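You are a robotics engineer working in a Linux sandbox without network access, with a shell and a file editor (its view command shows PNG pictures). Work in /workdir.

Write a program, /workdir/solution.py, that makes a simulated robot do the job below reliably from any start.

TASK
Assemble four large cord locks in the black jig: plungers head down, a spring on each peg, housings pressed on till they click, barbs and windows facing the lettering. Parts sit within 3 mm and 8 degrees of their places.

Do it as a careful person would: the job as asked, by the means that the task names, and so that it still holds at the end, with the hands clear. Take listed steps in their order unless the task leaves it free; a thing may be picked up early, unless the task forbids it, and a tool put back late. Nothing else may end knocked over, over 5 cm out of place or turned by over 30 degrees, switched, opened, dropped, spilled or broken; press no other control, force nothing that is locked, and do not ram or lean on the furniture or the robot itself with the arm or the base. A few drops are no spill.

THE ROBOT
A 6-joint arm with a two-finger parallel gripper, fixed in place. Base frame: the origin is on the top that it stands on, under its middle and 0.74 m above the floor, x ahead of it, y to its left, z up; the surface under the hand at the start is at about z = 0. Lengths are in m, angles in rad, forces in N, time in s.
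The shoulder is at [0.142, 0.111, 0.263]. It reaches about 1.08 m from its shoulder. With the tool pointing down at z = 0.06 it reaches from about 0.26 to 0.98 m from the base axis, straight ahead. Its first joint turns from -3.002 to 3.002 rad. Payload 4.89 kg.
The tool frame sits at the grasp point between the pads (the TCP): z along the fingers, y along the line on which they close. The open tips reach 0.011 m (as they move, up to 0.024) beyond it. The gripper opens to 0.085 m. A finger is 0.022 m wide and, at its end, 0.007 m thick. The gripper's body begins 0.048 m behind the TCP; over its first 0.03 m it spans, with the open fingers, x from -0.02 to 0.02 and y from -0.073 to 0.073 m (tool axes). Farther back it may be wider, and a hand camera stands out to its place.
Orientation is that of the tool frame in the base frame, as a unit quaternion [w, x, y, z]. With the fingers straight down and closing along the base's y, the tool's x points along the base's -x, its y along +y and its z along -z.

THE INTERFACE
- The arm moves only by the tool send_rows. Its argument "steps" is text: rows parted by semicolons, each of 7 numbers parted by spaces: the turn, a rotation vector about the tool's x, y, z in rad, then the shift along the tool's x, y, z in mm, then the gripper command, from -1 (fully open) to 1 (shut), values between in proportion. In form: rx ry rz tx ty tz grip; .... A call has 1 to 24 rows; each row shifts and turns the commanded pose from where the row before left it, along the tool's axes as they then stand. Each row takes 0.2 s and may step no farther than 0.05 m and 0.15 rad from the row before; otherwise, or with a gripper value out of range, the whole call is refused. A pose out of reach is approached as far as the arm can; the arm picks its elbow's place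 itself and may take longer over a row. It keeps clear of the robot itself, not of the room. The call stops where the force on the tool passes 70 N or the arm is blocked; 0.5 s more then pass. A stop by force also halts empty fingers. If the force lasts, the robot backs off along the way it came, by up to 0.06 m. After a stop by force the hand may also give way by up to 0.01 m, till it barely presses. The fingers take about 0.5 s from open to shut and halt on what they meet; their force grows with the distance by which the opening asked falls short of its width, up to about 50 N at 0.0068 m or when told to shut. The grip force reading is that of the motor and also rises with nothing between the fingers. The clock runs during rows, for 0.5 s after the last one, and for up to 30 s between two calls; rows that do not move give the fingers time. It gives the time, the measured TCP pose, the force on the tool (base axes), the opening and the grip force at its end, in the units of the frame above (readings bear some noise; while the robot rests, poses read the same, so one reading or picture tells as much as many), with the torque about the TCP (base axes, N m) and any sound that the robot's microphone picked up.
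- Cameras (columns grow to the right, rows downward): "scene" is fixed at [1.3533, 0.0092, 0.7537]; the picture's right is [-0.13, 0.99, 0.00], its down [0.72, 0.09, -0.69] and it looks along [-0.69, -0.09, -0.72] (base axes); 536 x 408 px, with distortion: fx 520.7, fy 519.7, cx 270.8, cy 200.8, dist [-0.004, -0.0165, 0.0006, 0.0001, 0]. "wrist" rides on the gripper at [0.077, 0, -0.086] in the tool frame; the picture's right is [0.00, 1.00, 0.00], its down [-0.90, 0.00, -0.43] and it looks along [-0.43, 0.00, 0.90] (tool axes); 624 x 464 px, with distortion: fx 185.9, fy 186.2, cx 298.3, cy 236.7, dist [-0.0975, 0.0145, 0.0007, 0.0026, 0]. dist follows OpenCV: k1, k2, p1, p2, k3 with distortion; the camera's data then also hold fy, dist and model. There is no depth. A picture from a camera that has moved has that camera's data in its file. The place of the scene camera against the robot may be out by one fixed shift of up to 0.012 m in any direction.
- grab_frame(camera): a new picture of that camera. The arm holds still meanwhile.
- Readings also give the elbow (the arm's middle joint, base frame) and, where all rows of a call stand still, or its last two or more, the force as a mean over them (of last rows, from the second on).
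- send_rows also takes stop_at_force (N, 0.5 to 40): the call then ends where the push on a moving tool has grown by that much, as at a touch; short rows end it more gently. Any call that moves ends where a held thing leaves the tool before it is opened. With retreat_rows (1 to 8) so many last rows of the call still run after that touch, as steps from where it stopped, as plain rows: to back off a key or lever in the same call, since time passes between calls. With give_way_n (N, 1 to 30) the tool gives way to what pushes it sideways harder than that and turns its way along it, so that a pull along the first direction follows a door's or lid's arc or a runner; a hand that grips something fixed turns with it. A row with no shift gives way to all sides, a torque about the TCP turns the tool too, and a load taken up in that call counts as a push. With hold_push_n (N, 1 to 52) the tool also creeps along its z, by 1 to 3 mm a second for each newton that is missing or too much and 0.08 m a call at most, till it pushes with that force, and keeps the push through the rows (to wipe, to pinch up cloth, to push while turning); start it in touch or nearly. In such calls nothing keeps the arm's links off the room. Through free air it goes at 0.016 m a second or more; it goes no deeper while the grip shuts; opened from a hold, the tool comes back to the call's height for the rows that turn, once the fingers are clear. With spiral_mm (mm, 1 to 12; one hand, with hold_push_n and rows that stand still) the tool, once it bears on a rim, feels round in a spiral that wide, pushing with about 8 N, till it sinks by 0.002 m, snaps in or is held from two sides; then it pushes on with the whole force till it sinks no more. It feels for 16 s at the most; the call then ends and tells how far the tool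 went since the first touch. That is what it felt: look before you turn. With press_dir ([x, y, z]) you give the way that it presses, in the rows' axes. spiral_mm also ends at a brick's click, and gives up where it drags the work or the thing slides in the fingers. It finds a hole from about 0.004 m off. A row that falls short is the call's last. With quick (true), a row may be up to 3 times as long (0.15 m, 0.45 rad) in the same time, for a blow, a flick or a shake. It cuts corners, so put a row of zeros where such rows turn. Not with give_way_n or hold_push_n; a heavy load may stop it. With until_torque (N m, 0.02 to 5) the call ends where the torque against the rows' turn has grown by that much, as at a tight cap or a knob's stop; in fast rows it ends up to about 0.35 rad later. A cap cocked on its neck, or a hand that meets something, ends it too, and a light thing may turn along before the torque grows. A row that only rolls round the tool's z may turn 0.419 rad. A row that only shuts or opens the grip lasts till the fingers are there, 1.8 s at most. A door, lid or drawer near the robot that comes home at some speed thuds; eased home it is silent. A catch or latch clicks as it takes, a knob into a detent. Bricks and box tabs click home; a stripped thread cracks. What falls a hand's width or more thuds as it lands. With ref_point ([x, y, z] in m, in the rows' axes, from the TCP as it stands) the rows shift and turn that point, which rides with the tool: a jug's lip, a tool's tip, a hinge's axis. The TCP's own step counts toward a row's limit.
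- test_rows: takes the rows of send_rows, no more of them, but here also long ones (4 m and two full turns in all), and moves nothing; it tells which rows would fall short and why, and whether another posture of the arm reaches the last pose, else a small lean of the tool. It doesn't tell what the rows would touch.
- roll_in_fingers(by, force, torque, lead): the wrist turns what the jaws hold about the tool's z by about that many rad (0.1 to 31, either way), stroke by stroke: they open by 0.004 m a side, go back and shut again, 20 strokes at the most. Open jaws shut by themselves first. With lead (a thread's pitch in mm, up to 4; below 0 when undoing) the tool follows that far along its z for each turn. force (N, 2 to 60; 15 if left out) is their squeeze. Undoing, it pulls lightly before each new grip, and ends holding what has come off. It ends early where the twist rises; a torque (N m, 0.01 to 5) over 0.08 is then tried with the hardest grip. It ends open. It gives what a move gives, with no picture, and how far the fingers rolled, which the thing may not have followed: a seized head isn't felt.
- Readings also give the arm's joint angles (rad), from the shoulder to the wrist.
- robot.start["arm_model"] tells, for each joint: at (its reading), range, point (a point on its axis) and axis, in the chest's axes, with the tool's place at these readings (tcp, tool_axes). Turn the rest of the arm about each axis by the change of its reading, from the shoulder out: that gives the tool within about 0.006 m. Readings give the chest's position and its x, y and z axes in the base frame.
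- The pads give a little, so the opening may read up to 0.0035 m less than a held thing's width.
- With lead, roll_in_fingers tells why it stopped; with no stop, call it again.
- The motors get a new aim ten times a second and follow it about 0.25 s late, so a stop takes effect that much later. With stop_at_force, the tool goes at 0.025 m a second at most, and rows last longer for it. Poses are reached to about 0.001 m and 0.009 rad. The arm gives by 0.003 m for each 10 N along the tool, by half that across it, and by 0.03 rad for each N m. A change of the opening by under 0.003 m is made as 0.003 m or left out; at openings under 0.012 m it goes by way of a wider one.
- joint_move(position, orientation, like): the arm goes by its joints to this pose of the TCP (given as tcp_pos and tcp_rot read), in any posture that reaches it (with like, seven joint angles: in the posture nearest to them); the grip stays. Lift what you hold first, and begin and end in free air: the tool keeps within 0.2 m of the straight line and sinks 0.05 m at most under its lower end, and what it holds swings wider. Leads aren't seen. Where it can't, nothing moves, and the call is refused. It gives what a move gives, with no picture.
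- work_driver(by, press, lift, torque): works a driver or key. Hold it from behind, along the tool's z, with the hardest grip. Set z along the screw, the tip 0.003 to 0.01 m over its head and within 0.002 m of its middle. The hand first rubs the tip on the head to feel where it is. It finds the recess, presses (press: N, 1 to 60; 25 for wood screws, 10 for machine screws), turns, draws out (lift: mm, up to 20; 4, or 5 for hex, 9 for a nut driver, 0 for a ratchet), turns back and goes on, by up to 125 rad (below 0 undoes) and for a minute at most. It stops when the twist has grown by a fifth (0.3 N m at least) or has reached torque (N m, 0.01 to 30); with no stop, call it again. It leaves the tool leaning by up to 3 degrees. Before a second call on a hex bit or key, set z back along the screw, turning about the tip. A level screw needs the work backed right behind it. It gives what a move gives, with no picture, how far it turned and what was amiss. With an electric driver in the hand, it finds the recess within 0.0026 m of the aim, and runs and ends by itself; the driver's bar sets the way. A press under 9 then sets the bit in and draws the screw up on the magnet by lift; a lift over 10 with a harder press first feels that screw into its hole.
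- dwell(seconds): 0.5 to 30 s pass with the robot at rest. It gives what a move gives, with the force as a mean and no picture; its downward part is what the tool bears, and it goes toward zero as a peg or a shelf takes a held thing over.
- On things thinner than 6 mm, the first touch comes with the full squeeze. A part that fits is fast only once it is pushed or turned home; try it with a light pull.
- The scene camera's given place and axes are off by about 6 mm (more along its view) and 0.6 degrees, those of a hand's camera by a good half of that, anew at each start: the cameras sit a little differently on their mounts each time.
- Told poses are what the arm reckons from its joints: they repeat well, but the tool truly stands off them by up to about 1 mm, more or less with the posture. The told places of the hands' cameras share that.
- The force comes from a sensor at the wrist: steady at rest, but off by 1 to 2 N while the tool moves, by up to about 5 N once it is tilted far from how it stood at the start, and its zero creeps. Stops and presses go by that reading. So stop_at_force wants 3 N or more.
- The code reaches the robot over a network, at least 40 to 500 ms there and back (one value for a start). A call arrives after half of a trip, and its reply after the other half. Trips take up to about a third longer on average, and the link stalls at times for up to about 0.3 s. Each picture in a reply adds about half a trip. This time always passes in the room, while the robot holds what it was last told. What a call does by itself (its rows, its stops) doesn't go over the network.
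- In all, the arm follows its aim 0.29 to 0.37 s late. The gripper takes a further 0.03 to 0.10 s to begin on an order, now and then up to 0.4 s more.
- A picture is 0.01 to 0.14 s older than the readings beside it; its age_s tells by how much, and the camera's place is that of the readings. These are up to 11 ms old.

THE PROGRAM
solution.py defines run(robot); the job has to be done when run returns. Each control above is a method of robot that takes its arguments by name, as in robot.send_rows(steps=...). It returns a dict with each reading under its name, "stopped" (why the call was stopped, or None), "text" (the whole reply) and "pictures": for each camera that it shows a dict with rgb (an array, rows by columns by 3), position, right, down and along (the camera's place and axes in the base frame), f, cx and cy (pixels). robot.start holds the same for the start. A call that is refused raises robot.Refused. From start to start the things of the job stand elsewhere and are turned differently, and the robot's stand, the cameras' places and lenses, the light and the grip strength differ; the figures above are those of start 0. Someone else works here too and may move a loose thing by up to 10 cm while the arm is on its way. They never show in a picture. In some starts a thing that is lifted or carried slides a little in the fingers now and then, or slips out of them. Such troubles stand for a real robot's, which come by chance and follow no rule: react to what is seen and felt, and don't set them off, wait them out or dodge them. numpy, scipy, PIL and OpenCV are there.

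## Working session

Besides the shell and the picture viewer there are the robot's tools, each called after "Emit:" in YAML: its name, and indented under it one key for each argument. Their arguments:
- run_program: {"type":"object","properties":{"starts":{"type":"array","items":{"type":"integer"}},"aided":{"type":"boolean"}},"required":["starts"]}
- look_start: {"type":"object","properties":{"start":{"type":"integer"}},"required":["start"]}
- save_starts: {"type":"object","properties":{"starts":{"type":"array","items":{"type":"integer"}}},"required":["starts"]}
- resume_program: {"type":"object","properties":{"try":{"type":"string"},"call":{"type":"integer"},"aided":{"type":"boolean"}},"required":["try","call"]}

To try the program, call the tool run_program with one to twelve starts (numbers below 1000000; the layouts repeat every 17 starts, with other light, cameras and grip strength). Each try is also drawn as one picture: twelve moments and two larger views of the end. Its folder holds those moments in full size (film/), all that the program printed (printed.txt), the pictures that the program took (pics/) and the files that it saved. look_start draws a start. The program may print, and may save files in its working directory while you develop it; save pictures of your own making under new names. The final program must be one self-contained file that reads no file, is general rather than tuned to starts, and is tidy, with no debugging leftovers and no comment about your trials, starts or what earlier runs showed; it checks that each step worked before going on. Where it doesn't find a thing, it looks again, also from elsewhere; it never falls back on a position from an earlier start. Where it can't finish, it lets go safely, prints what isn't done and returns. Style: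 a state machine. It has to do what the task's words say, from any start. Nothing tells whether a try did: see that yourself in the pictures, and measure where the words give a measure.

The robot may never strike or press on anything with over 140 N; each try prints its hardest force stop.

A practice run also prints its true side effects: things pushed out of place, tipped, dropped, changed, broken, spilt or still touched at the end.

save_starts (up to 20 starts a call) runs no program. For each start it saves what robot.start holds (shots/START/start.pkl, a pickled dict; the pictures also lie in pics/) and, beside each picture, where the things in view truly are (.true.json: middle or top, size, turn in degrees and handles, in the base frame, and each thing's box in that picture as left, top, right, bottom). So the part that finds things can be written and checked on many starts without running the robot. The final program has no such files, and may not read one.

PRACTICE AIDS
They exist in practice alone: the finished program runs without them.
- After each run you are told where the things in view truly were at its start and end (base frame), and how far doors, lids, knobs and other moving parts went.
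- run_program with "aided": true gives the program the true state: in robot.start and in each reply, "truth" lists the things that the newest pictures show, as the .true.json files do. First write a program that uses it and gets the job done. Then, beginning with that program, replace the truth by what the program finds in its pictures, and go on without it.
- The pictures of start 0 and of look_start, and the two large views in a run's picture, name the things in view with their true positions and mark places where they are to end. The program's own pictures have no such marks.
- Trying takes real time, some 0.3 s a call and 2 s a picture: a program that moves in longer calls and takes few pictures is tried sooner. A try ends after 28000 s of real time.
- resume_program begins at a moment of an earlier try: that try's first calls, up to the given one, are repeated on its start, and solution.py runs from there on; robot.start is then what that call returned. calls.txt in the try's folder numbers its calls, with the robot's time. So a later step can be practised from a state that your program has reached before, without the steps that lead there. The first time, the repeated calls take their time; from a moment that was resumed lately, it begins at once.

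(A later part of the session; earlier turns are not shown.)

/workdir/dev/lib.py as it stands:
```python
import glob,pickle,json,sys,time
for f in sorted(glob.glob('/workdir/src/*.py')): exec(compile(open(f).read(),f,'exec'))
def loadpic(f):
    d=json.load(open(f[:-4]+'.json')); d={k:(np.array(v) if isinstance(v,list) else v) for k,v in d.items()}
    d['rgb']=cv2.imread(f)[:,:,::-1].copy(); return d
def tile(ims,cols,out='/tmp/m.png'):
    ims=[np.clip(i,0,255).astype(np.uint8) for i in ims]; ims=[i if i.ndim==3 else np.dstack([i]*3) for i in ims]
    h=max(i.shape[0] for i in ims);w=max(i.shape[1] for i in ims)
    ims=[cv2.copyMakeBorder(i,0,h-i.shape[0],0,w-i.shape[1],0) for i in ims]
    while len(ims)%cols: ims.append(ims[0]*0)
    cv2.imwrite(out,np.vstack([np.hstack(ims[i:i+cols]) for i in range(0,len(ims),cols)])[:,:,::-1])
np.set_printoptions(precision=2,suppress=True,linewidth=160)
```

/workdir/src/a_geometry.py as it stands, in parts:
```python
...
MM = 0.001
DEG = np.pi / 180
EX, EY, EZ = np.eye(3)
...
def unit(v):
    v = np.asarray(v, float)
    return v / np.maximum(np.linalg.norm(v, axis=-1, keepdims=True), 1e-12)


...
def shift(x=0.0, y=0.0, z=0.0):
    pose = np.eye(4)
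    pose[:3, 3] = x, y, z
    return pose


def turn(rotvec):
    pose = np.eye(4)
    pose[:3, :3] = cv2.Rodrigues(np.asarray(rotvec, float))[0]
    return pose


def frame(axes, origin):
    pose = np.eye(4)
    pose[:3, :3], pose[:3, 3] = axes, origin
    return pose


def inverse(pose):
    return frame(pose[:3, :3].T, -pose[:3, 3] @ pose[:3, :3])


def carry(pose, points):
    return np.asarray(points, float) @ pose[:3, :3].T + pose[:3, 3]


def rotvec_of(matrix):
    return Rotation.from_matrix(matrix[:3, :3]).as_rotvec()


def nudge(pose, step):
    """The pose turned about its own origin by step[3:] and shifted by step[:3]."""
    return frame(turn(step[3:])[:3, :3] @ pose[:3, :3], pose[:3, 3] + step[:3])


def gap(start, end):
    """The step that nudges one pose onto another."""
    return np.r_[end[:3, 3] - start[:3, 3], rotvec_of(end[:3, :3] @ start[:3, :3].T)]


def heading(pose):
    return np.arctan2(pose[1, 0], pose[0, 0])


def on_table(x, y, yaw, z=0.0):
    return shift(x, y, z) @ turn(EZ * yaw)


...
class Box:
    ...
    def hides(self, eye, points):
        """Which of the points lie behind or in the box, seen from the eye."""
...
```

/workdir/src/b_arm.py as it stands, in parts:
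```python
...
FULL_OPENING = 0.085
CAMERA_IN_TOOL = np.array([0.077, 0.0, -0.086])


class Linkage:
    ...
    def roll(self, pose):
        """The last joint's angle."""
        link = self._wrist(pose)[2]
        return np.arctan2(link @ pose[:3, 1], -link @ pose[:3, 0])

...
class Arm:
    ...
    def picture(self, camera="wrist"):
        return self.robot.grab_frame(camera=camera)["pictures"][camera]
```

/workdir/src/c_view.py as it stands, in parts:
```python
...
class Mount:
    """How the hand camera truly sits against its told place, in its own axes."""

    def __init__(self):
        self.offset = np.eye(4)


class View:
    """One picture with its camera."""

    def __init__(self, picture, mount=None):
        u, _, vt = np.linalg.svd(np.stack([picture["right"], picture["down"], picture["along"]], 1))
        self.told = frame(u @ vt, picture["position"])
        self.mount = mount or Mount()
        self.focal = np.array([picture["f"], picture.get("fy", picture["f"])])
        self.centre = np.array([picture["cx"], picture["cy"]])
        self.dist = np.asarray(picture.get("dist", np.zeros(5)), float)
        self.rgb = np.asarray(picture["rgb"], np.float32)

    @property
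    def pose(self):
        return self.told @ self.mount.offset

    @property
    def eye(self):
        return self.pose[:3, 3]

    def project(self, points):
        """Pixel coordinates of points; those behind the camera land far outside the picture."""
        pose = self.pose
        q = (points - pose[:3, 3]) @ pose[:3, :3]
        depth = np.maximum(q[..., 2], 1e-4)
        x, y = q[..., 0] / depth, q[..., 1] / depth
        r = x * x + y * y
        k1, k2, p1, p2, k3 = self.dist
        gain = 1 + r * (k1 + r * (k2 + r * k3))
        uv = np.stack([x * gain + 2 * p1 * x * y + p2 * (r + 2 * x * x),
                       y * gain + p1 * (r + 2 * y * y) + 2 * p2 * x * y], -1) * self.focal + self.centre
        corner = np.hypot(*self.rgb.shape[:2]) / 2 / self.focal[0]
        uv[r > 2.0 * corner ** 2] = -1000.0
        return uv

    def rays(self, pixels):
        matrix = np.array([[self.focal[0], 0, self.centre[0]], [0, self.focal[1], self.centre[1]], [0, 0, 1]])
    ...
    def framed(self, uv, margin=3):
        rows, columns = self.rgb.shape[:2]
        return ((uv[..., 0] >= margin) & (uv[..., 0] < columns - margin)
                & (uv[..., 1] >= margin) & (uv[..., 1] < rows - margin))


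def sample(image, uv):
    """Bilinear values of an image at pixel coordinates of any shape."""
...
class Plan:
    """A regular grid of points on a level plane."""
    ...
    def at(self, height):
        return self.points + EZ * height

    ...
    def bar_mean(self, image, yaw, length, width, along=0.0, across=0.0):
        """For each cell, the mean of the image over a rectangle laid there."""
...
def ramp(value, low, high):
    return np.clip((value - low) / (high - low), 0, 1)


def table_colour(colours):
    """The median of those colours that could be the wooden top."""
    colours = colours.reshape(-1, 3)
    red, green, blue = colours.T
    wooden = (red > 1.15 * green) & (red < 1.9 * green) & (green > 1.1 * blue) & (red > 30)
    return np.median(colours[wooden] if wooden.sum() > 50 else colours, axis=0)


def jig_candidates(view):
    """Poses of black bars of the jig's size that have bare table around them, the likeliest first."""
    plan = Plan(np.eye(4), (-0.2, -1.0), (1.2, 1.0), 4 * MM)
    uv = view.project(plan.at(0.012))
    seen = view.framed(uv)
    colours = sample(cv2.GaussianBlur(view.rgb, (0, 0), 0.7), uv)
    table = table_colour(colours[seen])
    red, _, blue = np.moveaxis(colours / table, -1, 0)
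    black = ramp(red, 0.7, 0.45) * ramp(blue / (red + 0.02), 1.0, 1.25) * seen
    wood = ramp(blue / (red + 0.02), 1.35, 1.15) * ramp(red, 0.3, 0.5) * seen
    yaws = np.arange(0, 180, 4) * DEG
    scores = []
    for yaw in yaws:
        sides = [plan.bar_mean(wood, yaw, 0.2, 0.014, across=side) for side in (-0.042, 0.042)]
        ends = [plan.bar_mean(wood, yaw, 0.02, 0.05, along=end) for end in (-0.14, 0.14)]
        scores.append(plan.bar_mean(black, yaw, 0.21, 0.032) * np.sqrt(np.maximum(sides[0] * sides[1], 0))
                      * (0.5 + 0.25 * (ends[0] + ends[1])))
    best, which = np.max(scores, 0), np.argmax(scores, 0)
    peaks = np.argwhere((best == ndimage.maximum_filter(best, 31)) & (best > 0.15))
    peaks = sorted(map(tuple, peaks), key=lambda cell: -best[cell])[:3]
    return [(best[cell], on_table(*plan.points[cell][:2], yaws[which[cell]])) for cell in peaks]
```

```bash
cd /workdir
cat > /tmp/a.py <<'E'
exec(open('/workdir/dev/lib.py').read())
ims=[]
for s in (0,1,3,6,9,11,13,14,15):
    d=pickle.load(open(f'runs/008_start{s}/data.pkl','rb'))
    S={x['name']:x for x in d['shots']}
    ims.append(S['s3']['pic']['rgb'][:330,40:580])
    print(s,max(abs(x['roll']-x['read']['joint angles'][6]) for x in d['shots']).round(4),np.round([np.linalg.norm(gap(x['goal'],frame(np.eye(3),x['read']['tcp_pos']))[:3])*1e3 for x in d['shots']],1))
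tile(ims,3)
E
python3 /tmp/a.py
```

```text
0 0.0029 [0.9 0.7 0.5 0.7 0.3 0.9 1.4 1.3 0.9 0.9 0.8 1.3 0.5]
1 0.0025 [0.6 0.5 0.2 0.6 0.6 0.7 0.2 0.4 0.4 1.  0.2 0.8 0.4]
3 0.0019 [0.3 0.3 0.8 0.8 0.5 0.3 0.6 0.9 1.4 1.  0.9 0.8 1. ]
6 0.0024 [0.2 0.6 1.5 1.1 0.6 0.3 0.9 0.7 0.7 0.2 0.6 0.3 0.6]
9 0.0022 [0.6 0.4 0.5 0.6 0.7 0.6 0.9 0.5 0.6 0.3 0.8 0.9 0.5]
11 0.0013 [0.6 0.1 0.6 0.2 0.5 0.8 0.8 1.2 0.4 0.6 1.  1.3 0.9]
13 0.0018 [0.2 0.3 0.5 0.5 1.  0.4 0.4 0.1 1.  0.9 0.4 0.7 0.3]
14 0.0014 [0.2 0.6 0.9 0.5 0.5 1.  0.2 0.7 0.9 0.5 0.6 0.7 0.7]
15 0.0021 [0.3 0.5 0.1 1.7 0.2 0.6 0.5 0.6 0.6 0.5 0.1 0.5 0.7]
```

View /tmp/m.png

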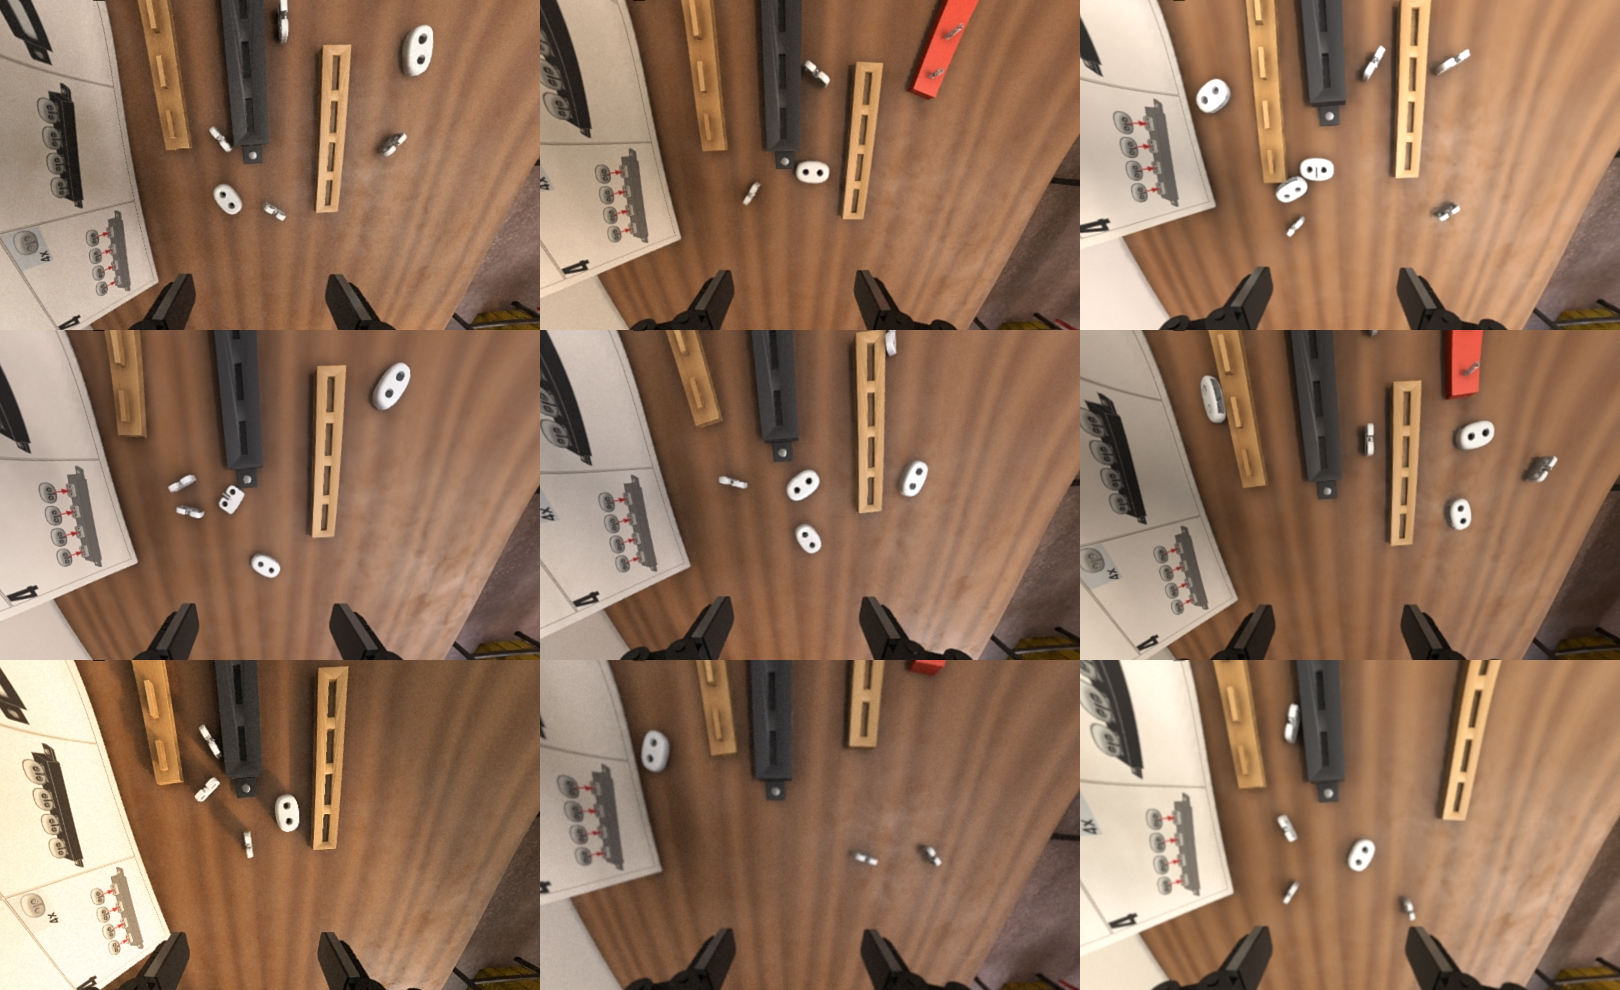

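```bash
cd /workdir && python3 - <<'E'
s=open('src/c_view.py').read()
s=s.replace('''    """One picture with its camera."""

    def __init__(self, picture, mount=None):''','''    """One picture with its camera, and the hand if that stands in the picture."""

    def __init__(self, picture, mount=None, opening=None):''')
s=s.replace('''        self.rgb = np.asarray(picture["rgb"], np.float32)
''','''        self.rgb = np.asarray(picture["rgb"], np.float32)
        self.table = table_colour(self.rgb[:len(self.rgb) * 2 // 3:3, ::3])
        self.tool = self.told @ inverse(CAMERA_IN_TOOL)
        self.hand = [] if opening is None else hand_boxes(self.tool, opening, margin=1 * MM)
        self._channels = {}

    def channel(self, name):
        """A mix of the colours that is high on one kind of thing and low on the table, in light or shade."""
        if name not in self._channels:
            red, green, blue = np.moveaxis(self.rgb / self.table.astype(np.float32), -1, 0)
            ratio = self.table[2] / self.table[0]
            self._channels[name] = {
                "white": lambda: (blue - red) * ratio / (1 - ratio),
                "black": lambda: 1 + (ratio * blue - red) / (1 - ratio),
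                "red": lambda: red - green,
                "wood": lambda: 2 * (green - blue),
                "light": lambda: self.rgb.mean(-1) / self.table[0],
            }[name]().astype(np.float32)
        return self._channels[name]

    def hidden(self, points, boxes=()):
        covered = np.zeros(points.shape[:-1], bool)
        for box in (*self.hand, *boxes):
            covered |= box.hides(self.eye, points)
        return covered
''')
s=s.replace('''    def __init__(self):
        self.offset = np.eye(4)
''','''    def __init__(self):
        self.offset = np.eye(4)

    def correct(self, step):
        self.offset = self.offset @ frame(turn(step[3:])[:3, :3], step[:3])
''')
s=s.replace("view.rgb, (0, 0), 0.7), uv)\n    table","view.rgb, (0, 0), 0.7), uv)\n    table")
open('src/c_view.py','w').write(s)
s=open('src/b_arm.py').read()
s=s.replace('''CAMERA_IN_TOOL = np.array([0.077, 0.0, -0.086])
''','''CAMERA_IN_TOOL = shift(0.077, 0.0, -0.086) @ turn(-EY * 0.4449) @ turn(EZ * np.pi / 2)


def tip_reach(opening):
    """How far the fingertips stand beyond the TCP: they swing forward as they close."""
    return np.interp(opening, [0.0, 0.02, 0.04, 0.06, 0.075, 0.085], [0.0245, 0.0238, 0.0218, 0.0183, 0.0145, 0.011])


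def hand_boxes(tool, opening, margin=0.0):
    """The pads, the links behind them and the palm."""
    inner, tip = opening / 2, tip_reach(opening)
    spans = [((0.020, -0.040, -0.150), (0.040, -0.047))]
    for side in (1, -1):
        spans += [((0.011, side * inner, tip - 0.0375), (side * (inner + 0.007), tip)),
                  ((0.0135, side * (inner + 0.003), tip - 0.050), (side * (inner + 0.015), tip - 0.014)),
                  ((0.020, side * (inner / 2 + 0.005), -0.095), (side * (inner * 0.55 + 0.050), tip - 0.040))]
    boxes = [Box(tool, (-x, y0, z0), (x, y1, z1)) for (x, y0, z0), (y1, z1) in spans]
    for box in boxes:
        box.half += margin
    return boxes
''')
open('src/b_arm.py','w').write(s)
E
cat > src/d_shapes.py <<'E'
# ---------------------------------------------------------------- shapes of the things

class Shape:
    """A solid known by points on its sharp edges, each with the normals of the two faces that meet there."""
    channel = "white"
    contrast = 0.12

    def __init__(self):
        self.rim = np.zeros((0, 3, 3))

    def add_edge(self, start, end, first, second, spacing):
        start, end = np.asarray(start, float), np.asarray(end, float)
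        count = max(1, round(np.linalg.norm(end - start) / spacing))
        points = start + (np.arange(count) + 0.5)[:, None] / count * (end - start)
        normals = np.broadcast_to([first, second], (count, 2, 3))
        self.rim = np.concatenate([self.rim, np.concatenate([points[:, None], normals], 1)])

    def add_prism(self, corners, low, high, axis, spacing, caps=(True, True)):
        """The edges of a polygon drawn out along an axis; seen against the axis, the solid lies to its left."""
        corners = np.asarray(corners, float)
        ahead = np.roll(corners, -1, 0)
        normals = unit(np.cross(ahead - corners, axis))
        for a, b, normal, before in zip(corners, ahead, normals, np.roll(normals, 1, 0)):
            for wanted, level, sign in zip(caps, (low, high), (-1, 1)):
                if wanted:
                    self.add_edge(a + level * axis, b + level * axis, normal, sign * axis, spacing)
            self.add_edge(a + low * axis, a + high * axis, normal, before, spacing)

    def solid(self, points):
        return np.zeros(points.shape[:-1], bool)

    def outline(self, eye):
        """The edge points where the surface turns away from the eye, and the outward direction across the view."""
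        points, first, second = self.rim.transpose(1, 0, 2)
        sight = unit(points - eye)
        a, b = (first * sight).sum(1), (second * sight).sum(1)
        turning = a * b < 0
        points, sight = points[turning], sight[turning]
        outward = unit(np.abs(b[turning, None]) * first[turning] + np.abs(a[turning, None]) * second[turning])
        steps = np.arange(1.0, 30.0, 1.5)[:, None, None] * MM
        visible = ~self.solid(points + 0.4 * MM * outward - steps * sight).any(0)
        return points[visible], outward[visible]

    def covers(self, eye, points):
        """Which lines of sight through these points meet the solid."""
        steps = np.arange(-27.0, 27.0, 1.5).reshape(-1, *[1] * points.ndim) * MM
        return self.solid(points + steps * unit(points - eye)).any(0)


class Plunger(Shape):
    """Origin under the middle of its head, x along it, z towards the peg, the barb on -y."""
    name = "plunger"
    half = np.array([15.8, 3.1, 10.75]) * MM
    middle = np.array([0, 0, 10.75]) * MM
    SHOULDER, NOTCH_FLOOR, PEG_TIP = 21.5 * MM, 13.3 * MM, 24.6 * MM
    HALF_PROFILE = [(0, 0), (7.5, 0.25), (13.8, 1.0), (15.3, 2.2), (15.8, 5.0), (15.8, 17.0), (14.6, 19.8),
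                    (11.8, 21.5), (4.0, 21.5), (2.9, 20.2), (2.9, 13.3), (1.45, 13.3), (0.75, 24.6)]

    def __init__(self):
        super().__init__()
        right = np.array(self.HALF_PROFILE)
        profile = np.r_[right, right[:0:-1] * (-1, 1)]
        angles = -np.arange(12) * np.pi / 6
        holes = [(x, 14.5) + 4.05 * np.c_[np.cos(angles), np.sin(angles)] for x in (-9, 9)]
        for loop in (profile, *holes):
            self.add_prism(np.insert(loop, 1, 0, 1) * MM, -3.0 * MM, 3.0 * MM, -EY, 1.3 * MM)
        x, _, z = self.rim[:, 0].T
        self.rim = self.rim[(np.abs(x) > 2 * MM) | (z < 10 * MM)]
        self.face = np.zeros((270, 340), np.uint8)
        cv2.fillPoly(self.face, [np.round((loop + (17, 1)) * 10).astype(np.int32) for loop in (profile, *holes)], 1)
        self.core = np.array([(x, 0, z) for x in np.linspace(-13, 13, 7) for z in (3.5, 7.5)]
                             + [(x, 0, 20) for x in (-10, -6, 6, 10)]
                             + [(x, 0, 14) for x in (-14.5, 14.5)]) * MM

    def solid(self, points):
        column = np.clip(points[..., 0] / MM * 10 + 170, 0, 339).astype(int)
        row = np.clip(points[..., 2] / MM * 10 + 10, 0, 269).astype(int)
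        peg = (np.abs(points[..., 0]) < 2 * MM) & (points[..., 2] > self.NOTCH_FLOOR)
        return (self.face[row, column] > 0) & (np.abs(points[..., 1]) < np.where(peg, 1.0 * MM, 3.0 * MM))

    def support(self, directions):
        """The points of the shape that lie farthest in these directions."""
        corners = np.array([(sx * x, sy * 3.1, z) for x, z in self.HALF_PROFILE[:-2]
                            for sx in (1, -1) for sy in (1, -1)]) * MM
        return corners[np.argmax(directions @ corners.T, -1)]


class Housing(Shape):
    """A pebble with its origin in its middle, x along it, the mouth on -z, the window on -y."""
    name = "housing"
    half = np.array([21.5, 7.0, 14.0]) * MM
    middle = np.zeros(3)
    SQUARENESS = (2.8, 2.8)
    CAVITY = np.array([16.2, 3.5]) * MM
    HOLE_RADIUS = 4.5 * MM

    def __init__(self):
        super().__init__()
        for angle in np.arange(16) * np.pi / 8:
            radial = np.array([np.cos(angle), 0, np.sin(angle)])
            for x in (-9 * MM, 9 * MM):
                for side in (1, -1):
                    point = self.on_face(*(EX * x + self.HOLE_RADIUS * radial)[::2], side)
                    self.rim = np.concatenate([self.rim, [[point, side * EY, -radial]]])
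        self.core = np.array([(x, 0, z) for x in (-13, -6, 0, 6, 13) for z in (-9, 9)]
                             + [(x, 0, z) for x in (-18, 18) for z in (-4, 4)]) * MM

    def on_face(self, x, z, side):
        p, q = self.SQUARENESS
        radius = (np.abs(x / self.half[0]) ** p + np.abs(z / self.half[2]) ** p) ** (1 / p)
        return np.stack(np.broadcast_arrays(x, side * self.half[1] * (1 - radius ** q) ** (1 / q), z), -1)

    def solid(self, points):
        p, q = self.SQUARENESS
        x, y, z = np.moveaxis(np.abs(points / self.half), -1, 0)
        return (x ** p + z ** p) ** (q / p) + y ** q < 1

    def support(self, directions):
        p, q = (n / (n - 1) for n in self.SQUARENESS)
        x, y, z = np.moveaxis(np.abs(directions * self.half) + 1e-12, -1, 0)
        flat = (x ** p + z ** p) ** (1 / p)
        whole = (flat ** q + y ** q) ** (1 / q)
        scale = (flat / whole) ** (q - 1)
        point = np.stack([scale * (x / flat) ** (p - 1), (y / whole) ** (q - 1), scale * (z / flat) ** (p - 1)], -1)
        return point * self.half * np.sign(directions)

    def silhouette(self, eye, count=64):
        across = unit(np.cross(eye, np.eye(3)[np.argmin(np.abs(eye))]))
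        angles = np.arange(count)[:, None] * 2 * np.pi / count
        outward = np.cos(angles) * across + np.sin(angles) * unit(np.cross(eye, across))
        for _ in range(3):
            points = self.support(outward)
            sight = unit(points - eye)
            outward = unit(outward - (outward * sight).sum(1, keepdims=True) * sight)
        return points, outward

    def outline(self, eye):
        points, outward = self.silhouette(eye, 192)
        run = np.cumsum(np.linalg.norm(points - np.roll(points, 1, 0), axis=1))
        even = np.unique(np.searchsorted(run, np.linspace(0, run[-1], 72, endpoint=False)))
        rim, face, wall = self.rim.transpose(1, 0, 2)
        sight = unit(rim - eye)
        a, b = (face * sight).sum(1), (wall * sight).sum(1)
        near = (a < -0.35) & (b > 0.05)
        into_hole = unit(b[near, None] * face[near] - a[near, None] * wall[near])
        return np.r_[points[even], rim[near]], np.r_[outward[even], into_hole]


class Block(Shape):
    """A long box on the table, origin under its middle. Only its top's edges are sharp in a picture."""

    def __init__(self, name, channel, contrast, size, height):
        super().__init__()
        self.name, self.channel, self.contrast = name, channel, contrast
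        self.size, self.height = np.array(size), height
        corners = np.array([(1, 1, 0), (-1, 1, 0), (-1, -1, 0), (1, -1, 0)]) * self.size / 2
        self.add_prism(corners, 0.0, size[2], EZ, 2.5 * MM, caps=(False, True))

    def box(self, pose, height=None):
        x, y, z = self.size
        return Box(pose, (-x / 2, -y / 2, -0.01), (x / 2, y / 2, height or z))


PLUNGER, HOUSING = Plunger(), Housing()
JIG = Block("jig", "black", 0.12, (0.212, 0.038, 0.023), 0.023)
SPRING_RACK = Block("spring rack", "red", 0.2, (0.150, 0.030, 0.014), 0.021)
PLUNGER_RACK = Block("plunger rack", "wood", 0.1, (0.184, 0.030, 0.014), 0.014)
HOUSING_RACK = Block("housing rack", "wood", 0.1, (0.210, 0.030, 0.010), 0.021)


# ---------------------------------------------------------------- fitting shapes to pictures

@dataclass
class Edges:
    """Outline points of a shape in one view, with how far outward the picture has each edge."""
    points: np.ndarray
    outward: np.ndarray
    offset: np.ndarray
    pixel: np.ndarray
    weight: np.ndarray


def find_edges(view, shape, pose, reach, boxes=()):
    """Searches across the shape's outline, so far to either side, for the step in the picture."""
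    points, outward = shape.outline(carry(inverse(pose), view.eye))
    points, outward = carry(pose, points), outward @ pose[:3, :3].T
    uv = view.project(points)
    keep = view.framed(uv, 5) & ~view.hidden(points + 0.5 * MM * outward, boxes)
    points, outward, uv = points[keep], outward[keep], uv[keep]
    if not keep.any():
        return Edges(points, outward, *np.zeros((3, 0)))
    sight = unit(points - view.eye)
    along = unit(view.project(points + 0.2 * MM * np.cross(sight, outward)) - uv)
    stride = view.project(points + 0.2 * MM * outward) - uv
    stride -= (stride * along).sum(1, keepdims=True) * along
    pixel = 0.2 * MM / np.linalg.norm(stride, axis=1)
    span = np.maximum(reach / pixel, 1.5)
    count = int(2 * min(span.max(), 30)) + 7
    steps = np.arange(-count, count + 1) * 0.5
    line = uv[:, None] + steps[:, None] * unit(stride)[:, None]
    profile = sum(sample(view.channel(shape.channel), line + side * along[:, None]) for side in (-0.8, 0, 0.8)) / 3
    drop = -ndimage.gaussian_filter1d(profile, 1.6, axis=1, order=1, mode="nearest") * 6
    peak = (drop >= np.roll(drop, 1, 1)) & (drop >= np.roll(drop, -1, 1)) & (np.abs(steps) <= span[:, None] + 0.5)
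    peak[:, [0, -1]] = False
    merit = np.where(peak, np.sqrt(np.maximum(drop, 0)) * np.exp(-0.5 * (steps / span[:, None]) ** 2), 0)
    best, rows = np.clip(merit.argmax(1), 1, 2 * count - 1), np.arange(len(points))
    left, top, right = (drop[rows, best + k] for k in (-1, 0, 1))
    place = steps[best] + 0.5 * np.clip(0.5 * (right - left) / np.maximum(2 * top - left - right, 1e-6), -1, 1)
    weight = ramp(top, 0.5 * shape.contrast, 2 * shape.contrast) * (merit.max(1) > 0)
    return Edges(points, outward, place * pixel, pixel, weight)


def edge_equations(edges, pivot, slack):
    """Weighted rows of a least-squares problem for a nudge about the pivot."""
    noise = np.hypot(0.5 * edges.pixel, 0.15 * MM)
    weight = np.sqrt(edges.weight / (1 + (edges.offset / np.maximum(slack, 1.2 * noise)) ** 2) ** 1.5) / noise
    rows = np.c_[edges.outward, np.cross(edges.points - pivot, edges.outward)]
    return rows * weight[:, None], edges.offset * weight


@dataclass
class Fit:
    pose: np.ndarray
    agreement: float
    points: int


def agreement(found):
    """The share of outline points that have an edge where the shape puts them, and their count."""
    hits = np.concatenate([np.minimum(2 * e.weight, 1) * np.exp(-0.5 * (e.offset / np.hypot(0.7 * e.pixel, 0.3 * MM)) ** 2)
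                           for e in found])
    return (float(hits.mean()) if len(hits) else 0.0), len(hits)


def fit_pose(shape, pose, views, spread, reaches=(3, 2, 1.5, 1, 1, 1), boxes=(), anchor=None, axes=np.eye(3)):
    """Moves a shape onto its edges. It may stray from the anchor by about the spread: three shifts, three turns."""
    anchor = pose if anchor is None else anchor
    prior = np.kron(np.eye(2), axes.T) / np.asarray(spread)[:, None]
    for reach in np.array(reaches) * MM:
        found = [find_edges(view, shape, pose, reach, boxes) for view in views]
        rows, values = zip(*(edge_equations(edges, pose[:3, 3], reach / 2.5) for edges in found))
        step = np.linalg.lstsq(np.vstack([*rows, 3 * prior]), np.concatenate([*values, 3 * prior @ gap(pose, anchor)]),
                               rcond=None)[0]
        pose = nudge(pose, step)
    return Fit(pose, *agreement([find_edges(view, shape, pose, 1.5 * MM, boxes) for view in views]))


def spread_of(sideways, upward, leaning, turning):
    return np.array([sideways * MM, sideways * MM, upward * MM, leaning * DEG, leaning * DEG, turning * DEG])


def calibrate(mount, things, views, reaches):
    """Fits the camera's place on the hand together with the poses of things, given as [shape, pose, spread]."""
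    anchors = [pose for _, pose, _ in things]
    size = 6 * len(things) + 6
    for reach in np.array(reaches) * MM:
        stiffness = 1 / np.r_[[4 * MM] * 3, [0.4 * DEG] * 3]
        matrix = [np.c_[np.zeros((6, size - 6)), np.diag(stiffness)]]
        values = [stiffness * gap(mount.offset, np.eye(4))]
        for index, (shape, pose, spread) in enumerate(things):
            matrix.append(np.zeros((6, size)))
            matrix[-1][:, 6 * index:6 * index + 6] = np.diag(3 / spread)
            values.append(3 / spread * gap(pose, anchors[index]))
            for view in views:
                edges = find_edges(view, shape, pose, reach)
                rows, offsets = edge_equations(edges, pose[:3, 3], reach / 2.5)
                matrix.append(np.zeros((len(rows), size)))
                matrix[-1][:, 6 * index:6 * index + 6] = rows
                matrix[-1][:, -6:] = -edge_equations(edges, view.eye, reach / 2.5)[0] @ np.kron(np.eye(2), view.pose[:3, :3])
                values.append(offsets)
        step = np.linalg.lstsq(np.vstack(matrix), np.concatenate(values), rcond=None)[0]
        for index, thing in enumerate(things):
            thing[1] = nudge(thing[1], step[6 * index:6 * index + 6])
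        mount.correct(step[-6:])


E
cat >> dev/lib.py <<'E'
def he0():
    m=Mount(); x=np.load('/workdir/dev/he0.npy'); m.correct(np.r_[x[3:],x[:3]]); return m
def pv(f,m,op=0.085): return View(pickle.load(open(f,'rb'))['pictures']['wrist'],m,op)
def overlay(view,items,size=300,pad=8,boxes=(),center=None,gamma=1):
    E=[find_edges(view,s,p,0.0015,boxes) for s,p in items]
    uv=np.vstack([view.project(e.points) for e in E]) if center is None else view.project(center)
    if len(uv)==0: return np.zeros((size,size,3),np.uint8)
    lo=np.clip(uv.min(0)-pad,0,None);hi=np.minimum(uv.max(0)+pad,view.rgb.shape[1::-1]);sc=size/max((hi-lo).max(),1)
    M=np.array([[sc,0,-lo[0]*sc],[0,sc,-lo[1]*sc]])
    im=cv2.warpAffine((255*(view.rgb/255)**gamma).astype(np.uint8),M,tuple(np.maximum(((hi-lo)*sc).astype(int),1).tolist()),flags=cv2.INTER_CUBIC)
    for e in E:
        for p,q,w in zip(view.project(e.points),view.project(e.points+e.offset[:,None]*e.outward),e.weight):
            a=tuple(((p-lo)*sc).round().astype(int).tolist());b=tuple(((q-lo)*sc).round().astype(int).tolist())
            if w>.2: cv2.line(im,a,b,(255,0,255),1)
            cv2.circle(im,a,1,(0,255,0) if w>.2 else (255,0,0),-1)
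    return im
def show(p): return '[%s | %s]'%(' '.join('%.2f'%v for v in p[:3,3]/MM),' '.join('%.1f'%v for v in Rotation.from_matrix(p[:3,:3]).as_euler('ZYX',degrees=True)))
E
cat > /tmp/a.py <<'E'
exec(open('/workdir/dev/lib.py').read())
m=he0()
HV=[pv(f'runs/007_start0/h{k}.pkl',m) for k in 'abcdef']+[pv(f'runs/004_start0/h1{k}.pkl',m) for k in 'ab']
PV=[pv(f'runs/007_start0/p{k}.pkl',m) for k in 'abefgh']+[pv(f'runs/004_start0/p1{k}.pkl',m) for k in 'ac']
hp=on_table(.769,.043,9*DEG,.007)@turn(EX*np.pi/2); pp=on_table(.866,.027,-42*DEG)
t=time.time()
f=fit_pose(HOUSING,hp,HV,spread_of(5,5,5,5));print(show(f.pose),f.agreement,time.time()-t)
g=fit_pose(PLUNGER,pp,PV,spread_of(5,5,5,5));print(show(g.pose),g.agreement,time.time()-t)
from scipy.optimize import minimize
def cost(x):
    Housing.half=x[:3]*MM;Housing.SQUARENESS=tuple(x[3:5]);Housing.HOLE_RADIUS=x[5]*MM;H=Housing()
    c=0
    for v in HV:
        ff=fit_pose(H,f.pose,[v],spread_of(.4,.4,1,1),reaches=(1.5,1));e=find_edges(v,H,ff.pose,.001)
        c+=np.sum(e.weight*np.log(1+(e.offset/.0002)**2))/e.weight.sum()
    return c
x0=np.array([21.5,7,14,2.8,2.8,4.5])
r=minimize(cost,x0,method='Nelder-Mead',options=dict(maxfev=250,initial_simplex=np.vstack([x0,x0+np.eye(6)*.3])));print(r.x,r.fun,cost(x0));cost(r.x)
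H=Housing();f=fit_pose(H,hp,HV,spread_of(5,5,5,5));print(show(f.pose),f.agreement)
tile([overlay(v,[(H,f.pose)],380) for v in HV]+[overlay(v,[(PLUNGER,g.pose)],380) for v in PV],4)
E
python3 /tmp/a.py
```

```text
[768.80 43.93 7.65 | 9.6 -0.5 86.6] 0.6502240215103103 0.10557270050048828
[865.47 27.46 0.31 | -42.1 -0.0 -0.8] 0.6936456213134139 0.2126178741455078
[21.53  6.97 13.92  2.57  3.24  4.4 ] 4.143752674570761 6.132712908577019
[768.82 43.84 7.46 | 10.1 -0.8 87.3] 0.68966506973479
```

View /tmp/m.png

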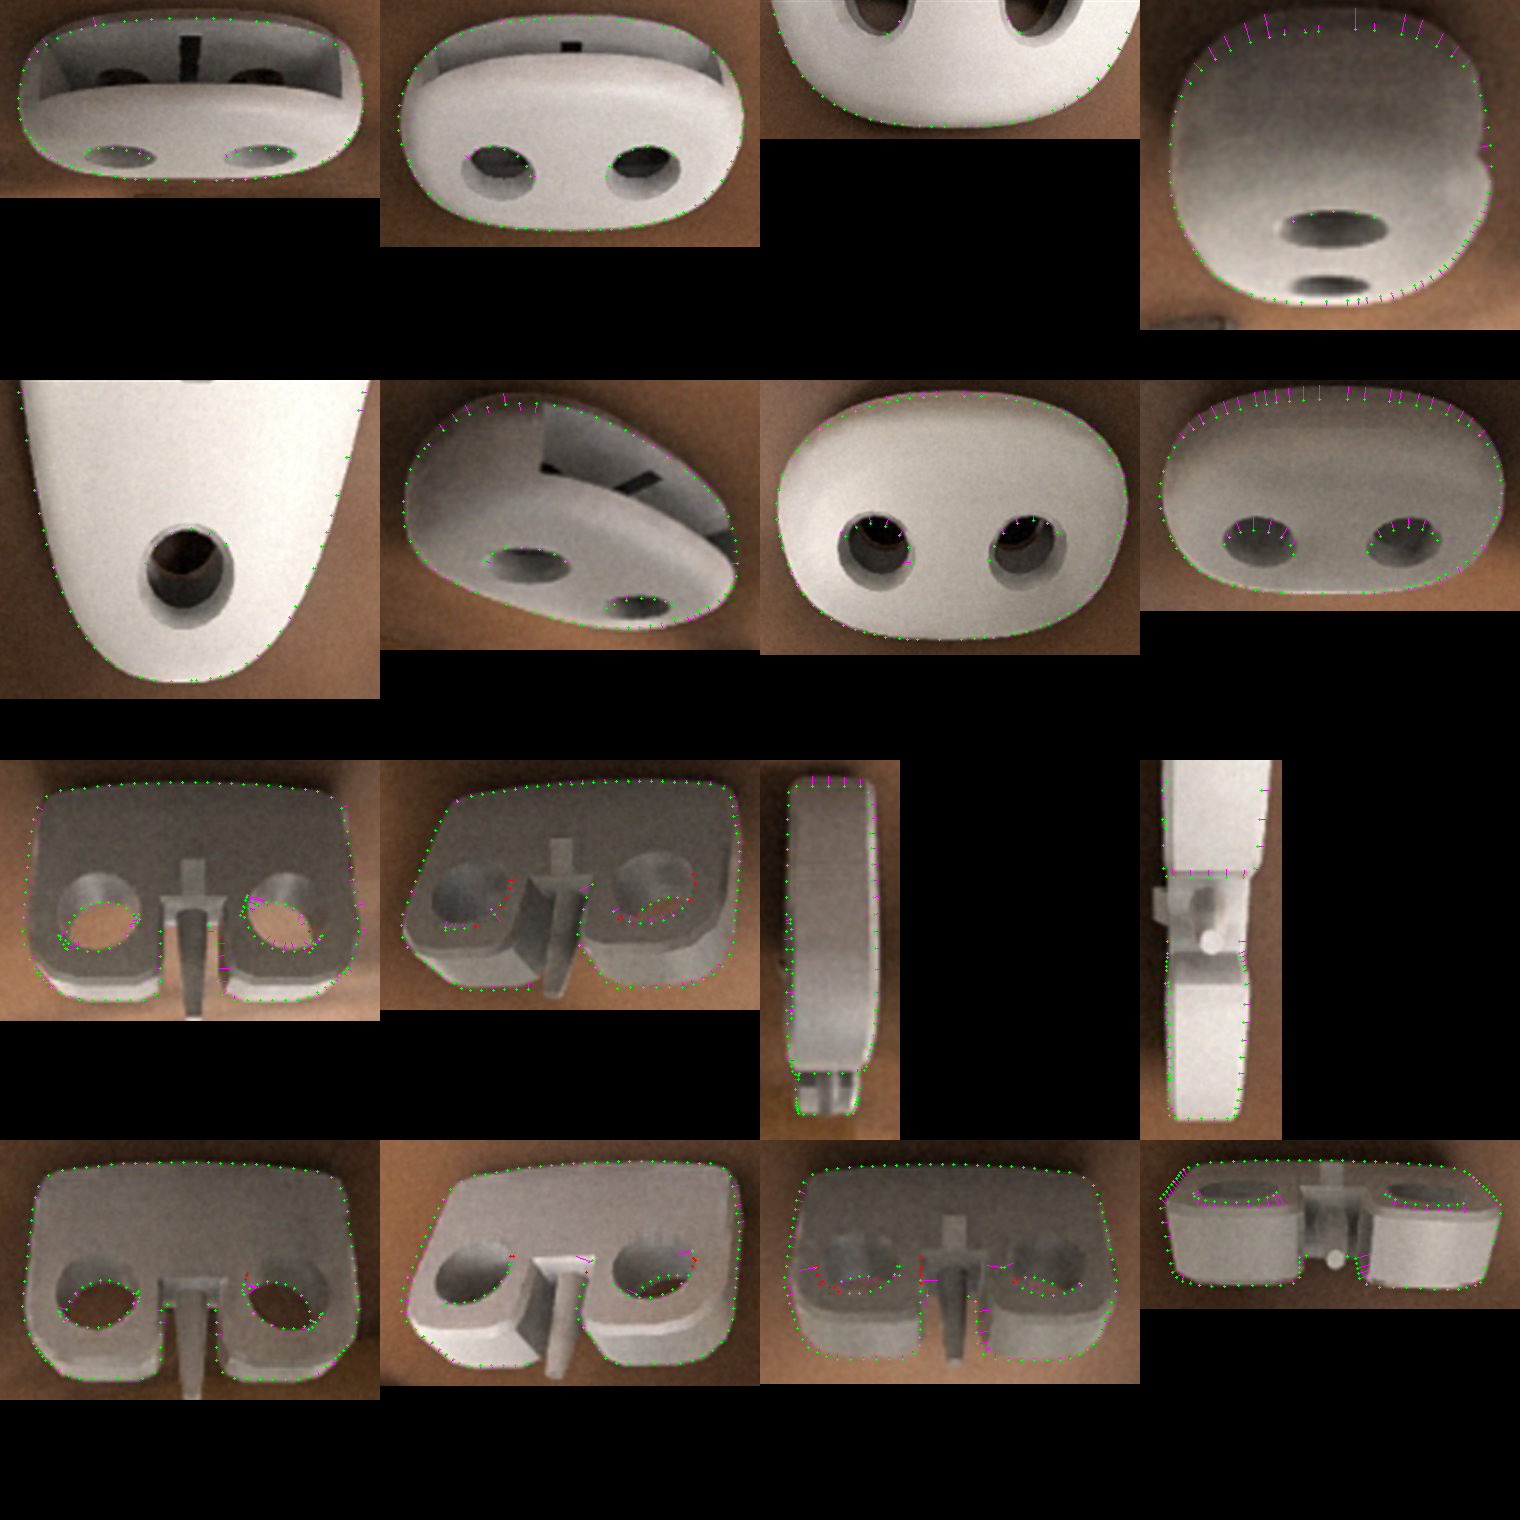

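```bash
cd /workdir && sed -i 's/SQUARENESS = (2.8, 2.8)/SQUARENESS = (2.6, 3.2)/; s/HOLE_RADIUS = 4.5/HOLE_RADIUS = 4.4/' src/d_shapes.py && cat >> src/d_shapes.py <<'E'
def mosaic(plan, views, channel, height, boxes=()):
    """The mean of a channel over the views, laid on a level plane; also where any view saw it."""
    points = plan.at(height)
    total, weights = np.zeros(plan.shape), np.zeros(plan.shape)
    for view in views:
        uv = view.project(points)
        sight = points - view.eye
        weight = view.framed(uv) * ~view.hidden(points, boxes) * unit(sight)[..., 2] ** 4 / (sight ** 2).sum(-1)
        total += weight * sample(view.channel(channel), uv)
        weights += weight
    return total / np.maximum(weights, 1e-9), weights > 0


def find_block(block, plan, views, yaws):
    """The best place for a long block on the plan, and how well its colour fills just that place."""
    image, _ = mosaic(plan, views, block.channel, block.size[2] - 2 * MM)
    image = ramp(image, block.tone[0], block.tone[1])
    length, width = block.size[:2]
    best = (-np.inf, None)
    for yaw in yaws:
        inner = plan.bar_mean(image, yaw, length, width)
        sides = (plan.bar_mean(image, yaw, length, width + 0.024) * (width + 0.024) - inner * width) / 0.024
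        ends = (plan.bar_mean(image, yaw, length + 0.06, width) * (length + 0.06) - inner * length) / 0.06
        score = inner - 0.7 * sides - 0.3 * ends
        cell = np.unravel_index(score.argmax(), score.shape)
        best = max(best, (score[cell], on_table(*plan.points[cell][:2], yaw)), key=lambda entry: entry[0])
    return best


E
python3 - <<'E'
s=open('/workdir/src/d_shapes.py').read()
s=s.replace('''name, channel, contrast, size, height):
        super().__init__()
        self.name, self.channel, self.contrast = name, channel, contrast''','''name, channel, tone, size, height):
        super().__init__()
        self.name, self.channel, self.tone, self.contrast = name, channel, tone, (tone[1] - tone[0]) / 2''')
s=s.replace('"black", 0.12,','"black", (0.6, 0.9),').replace('"red", 0.2,','"red", (0.2, 0.6),').replace('"wood", 0.1,','"wood", (0.1, 0.35),')
open('/workdir/src/d_shapes.py','w').write(s)
E
cat >> dev/lib.py <<'E'
STARTS=(0,1,3,6,9,11,13,14,15)
def dataset(s):
    d=pickle.load(open(f'/workdir/runs/008_start{s}/data.pkl','rb')); m=Mount()
    return d,m,{x['name']:View(x['pic'],m,0.085) for x in d['shots']}
E
cat > /tmp/a.py <<'E'
exec(open('/workdir/dev/lib.py').read())
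D={}
for s in STARTS:
    d,m,V=dataset(s); t=time.time()
    C=[V[k] for k in V if k[0]=='c']+[V['s2']]
    sc,p=find_block(JIG,Plan(d['jig'],(-.2,-.1),(.2,.1),2*MM),C,heading(d['jig'])+np.arange(-8,9,2)*DEG)
    th=[[JIG,p,spread_of(30,3,.3,10)]]
    calibrate(m,th,C,(8,6,4,3,2,1.5,1,1,1))
    D[s]=(m,C,th)
    print(s,'%.2f'%sc,show(th[0][1]),m.offset[:3,3]/MM,rotvec_of(m.offset)/DEG,np.array([agreement([find_edges(v,JIG,th[0][1],.0015)])[0] for v in C]),'%.1f'%(time.time()-t))
print(he0().offset[:3,3]/MM,rotvec_of(he0().offset)/DEG)
for s in STARTS:
    m,C,th=D[s];A=[];b=[]
    E=[find_edges(v,JIG,th[0][1],.0015) for v in C]
    o=[]
    for e in E:
        q=carry(inverse(th[0][1]),e.points);k=e.weight>.8
        side=np.abs(q[:,1])>.0189
        o.append([np.median(e.offset[k&c])/MM if (k&c).sum()>3 else np.nan for c in(side&(q[:,1]>0),side&(q[:,1]<0),~side&(q[:,0]>0),~side&(q[:,0]<0))])
    print(s,np.nanmean(o,0),np.nanstd(o,0))
    if s==0: print(np.array(o).T)
m,C,th=D[13]
tile([overlay(v,[(JIG,th[0][1])],500,gamma=.7) for v in C[:6]],3)
E
python3 /tmp/a.py 2>&1 | grep -v -i warn
```

```text
0 0.76 [751.88 -144.18 -0.56 | -0.1 0.0 -0.0] [-1.15 -2.98  5.98] [ 0.05  0.11 -0.11] [0.74 0.53 0.75 0.8  0.7  0.67 0.55] 0.3
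1 0.71 [750.59 -194.88 0.87 | -0.4 -0.0 -0.0] [ 3.74 -1.94 -4.04] [-0.1  -0.07  0.47] [0.71 0.67 0.76 0.78 0.81 0.69 0.47] 0.3
3 0.87 [702.72 -145.16 -0.73 | 0.2 0.1 0.0] [ 3.5   0.32 -0.07] [ 0.2  -0.09 -0.68] [0.82 0.64 0.76 0.88 0.78 0.68 0.55] 0.2
6 0.69 [651.14 -294.41 0.15 | -0.2 0.1 -0.1] [-3.1  -2.63  7.25] [-0.21  0.04  0.09] [0.8  0.78 0.72 0.75 0.72 0.84 0.61] 0.2
9 0.89 [552.98 -294.12 -0.96 | 0.1 0.1 -0.0] [ 1.95 -0.43  1.99] [-0.52 -0.   -0.17] [0.8  0.82 0.76 0.83 0.73 0.81 0.6 ] 0.3
11 0.78 [562.86 429.74 0.13 | 45.1 0.1 -0.1] [ 0.55 -4.84  1.64] [-0.49  0.19  0.1 ] [0.82 0.71 0.82 0.8  0.78 0.71 0.54] 0.3
13 0.68 [603.13 -295.03 -0.46 | 0.3 0.1 0.0] [ 3.   -2.96  4.71] [-0.28  0.44 -0.16] [0.61 0.72 0.66 0.73 0.68 0.61 0.42] 0.3
14 0.88 [703.31 -244.75 -0.11 | 0.2 0.2 -0.1] [ 0.53 -1.24  0.4 ] [-0.23 -0.   -0.56] [0.78 0.63 0.66 0.7  0.55 0.77 0.53] 0.3
15 0.79 [652.10 -244.39 -1.14 | 0.3 0.1 -0.0] [0.06 1.49 9.22] [-0.21  0.1  -0.36] [0.84 0.69 0.72 0.75 0.72 0.73 0.49] 0.3
[-1.38 -2.67  3.62] [ 0.15  0.2  -0.22]
0 [ 0.2   0.43 -0.19 -0.25] [0.27 0.46 0.68 0.37]
[[-0.03  0.76  0.37  0.24 -0.1   0.05  0.14]
 [ 0.71  0.35  0.05 -0.01  0.    0.55  1.36]
 [-0.3   0.73 -0.5  -0.84 -0.77 -0.61  0.95]
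 [ 0.08 -0.52 -0.3   0.27 -0.84   nan -0.2 ]]
1 [-0.09  0.23 -0.31 -0.95] [0.37 0.27 0.26 0.77]
3 [ 0.24  0.35 -0.31 -0.44] [0.25 0.41 0.44 0.29]
6 [ 0.11  0.22 -0.4  -1.05] [0.2  0.35 0.24 0.  ]
9 [ 0.11  0.29 -0.37 -0.28] [0.26 0.46 0.57 0.71]
11 [ 0.08  0.36 -0.09 -0.7 ] [0.15 0.42 0.76 0.39]
13 [ 0.32  0.38 -0.17 -0.24] [0.31 0.5  0.46 0.52]
14 [ 0.14  0.3   0.01 -0.68] [0.25 0.34 0.9  0.69]
15 [ 0.19  0.3   0.06 -1.15] [0.25 0.39 0.75 0.34]
```

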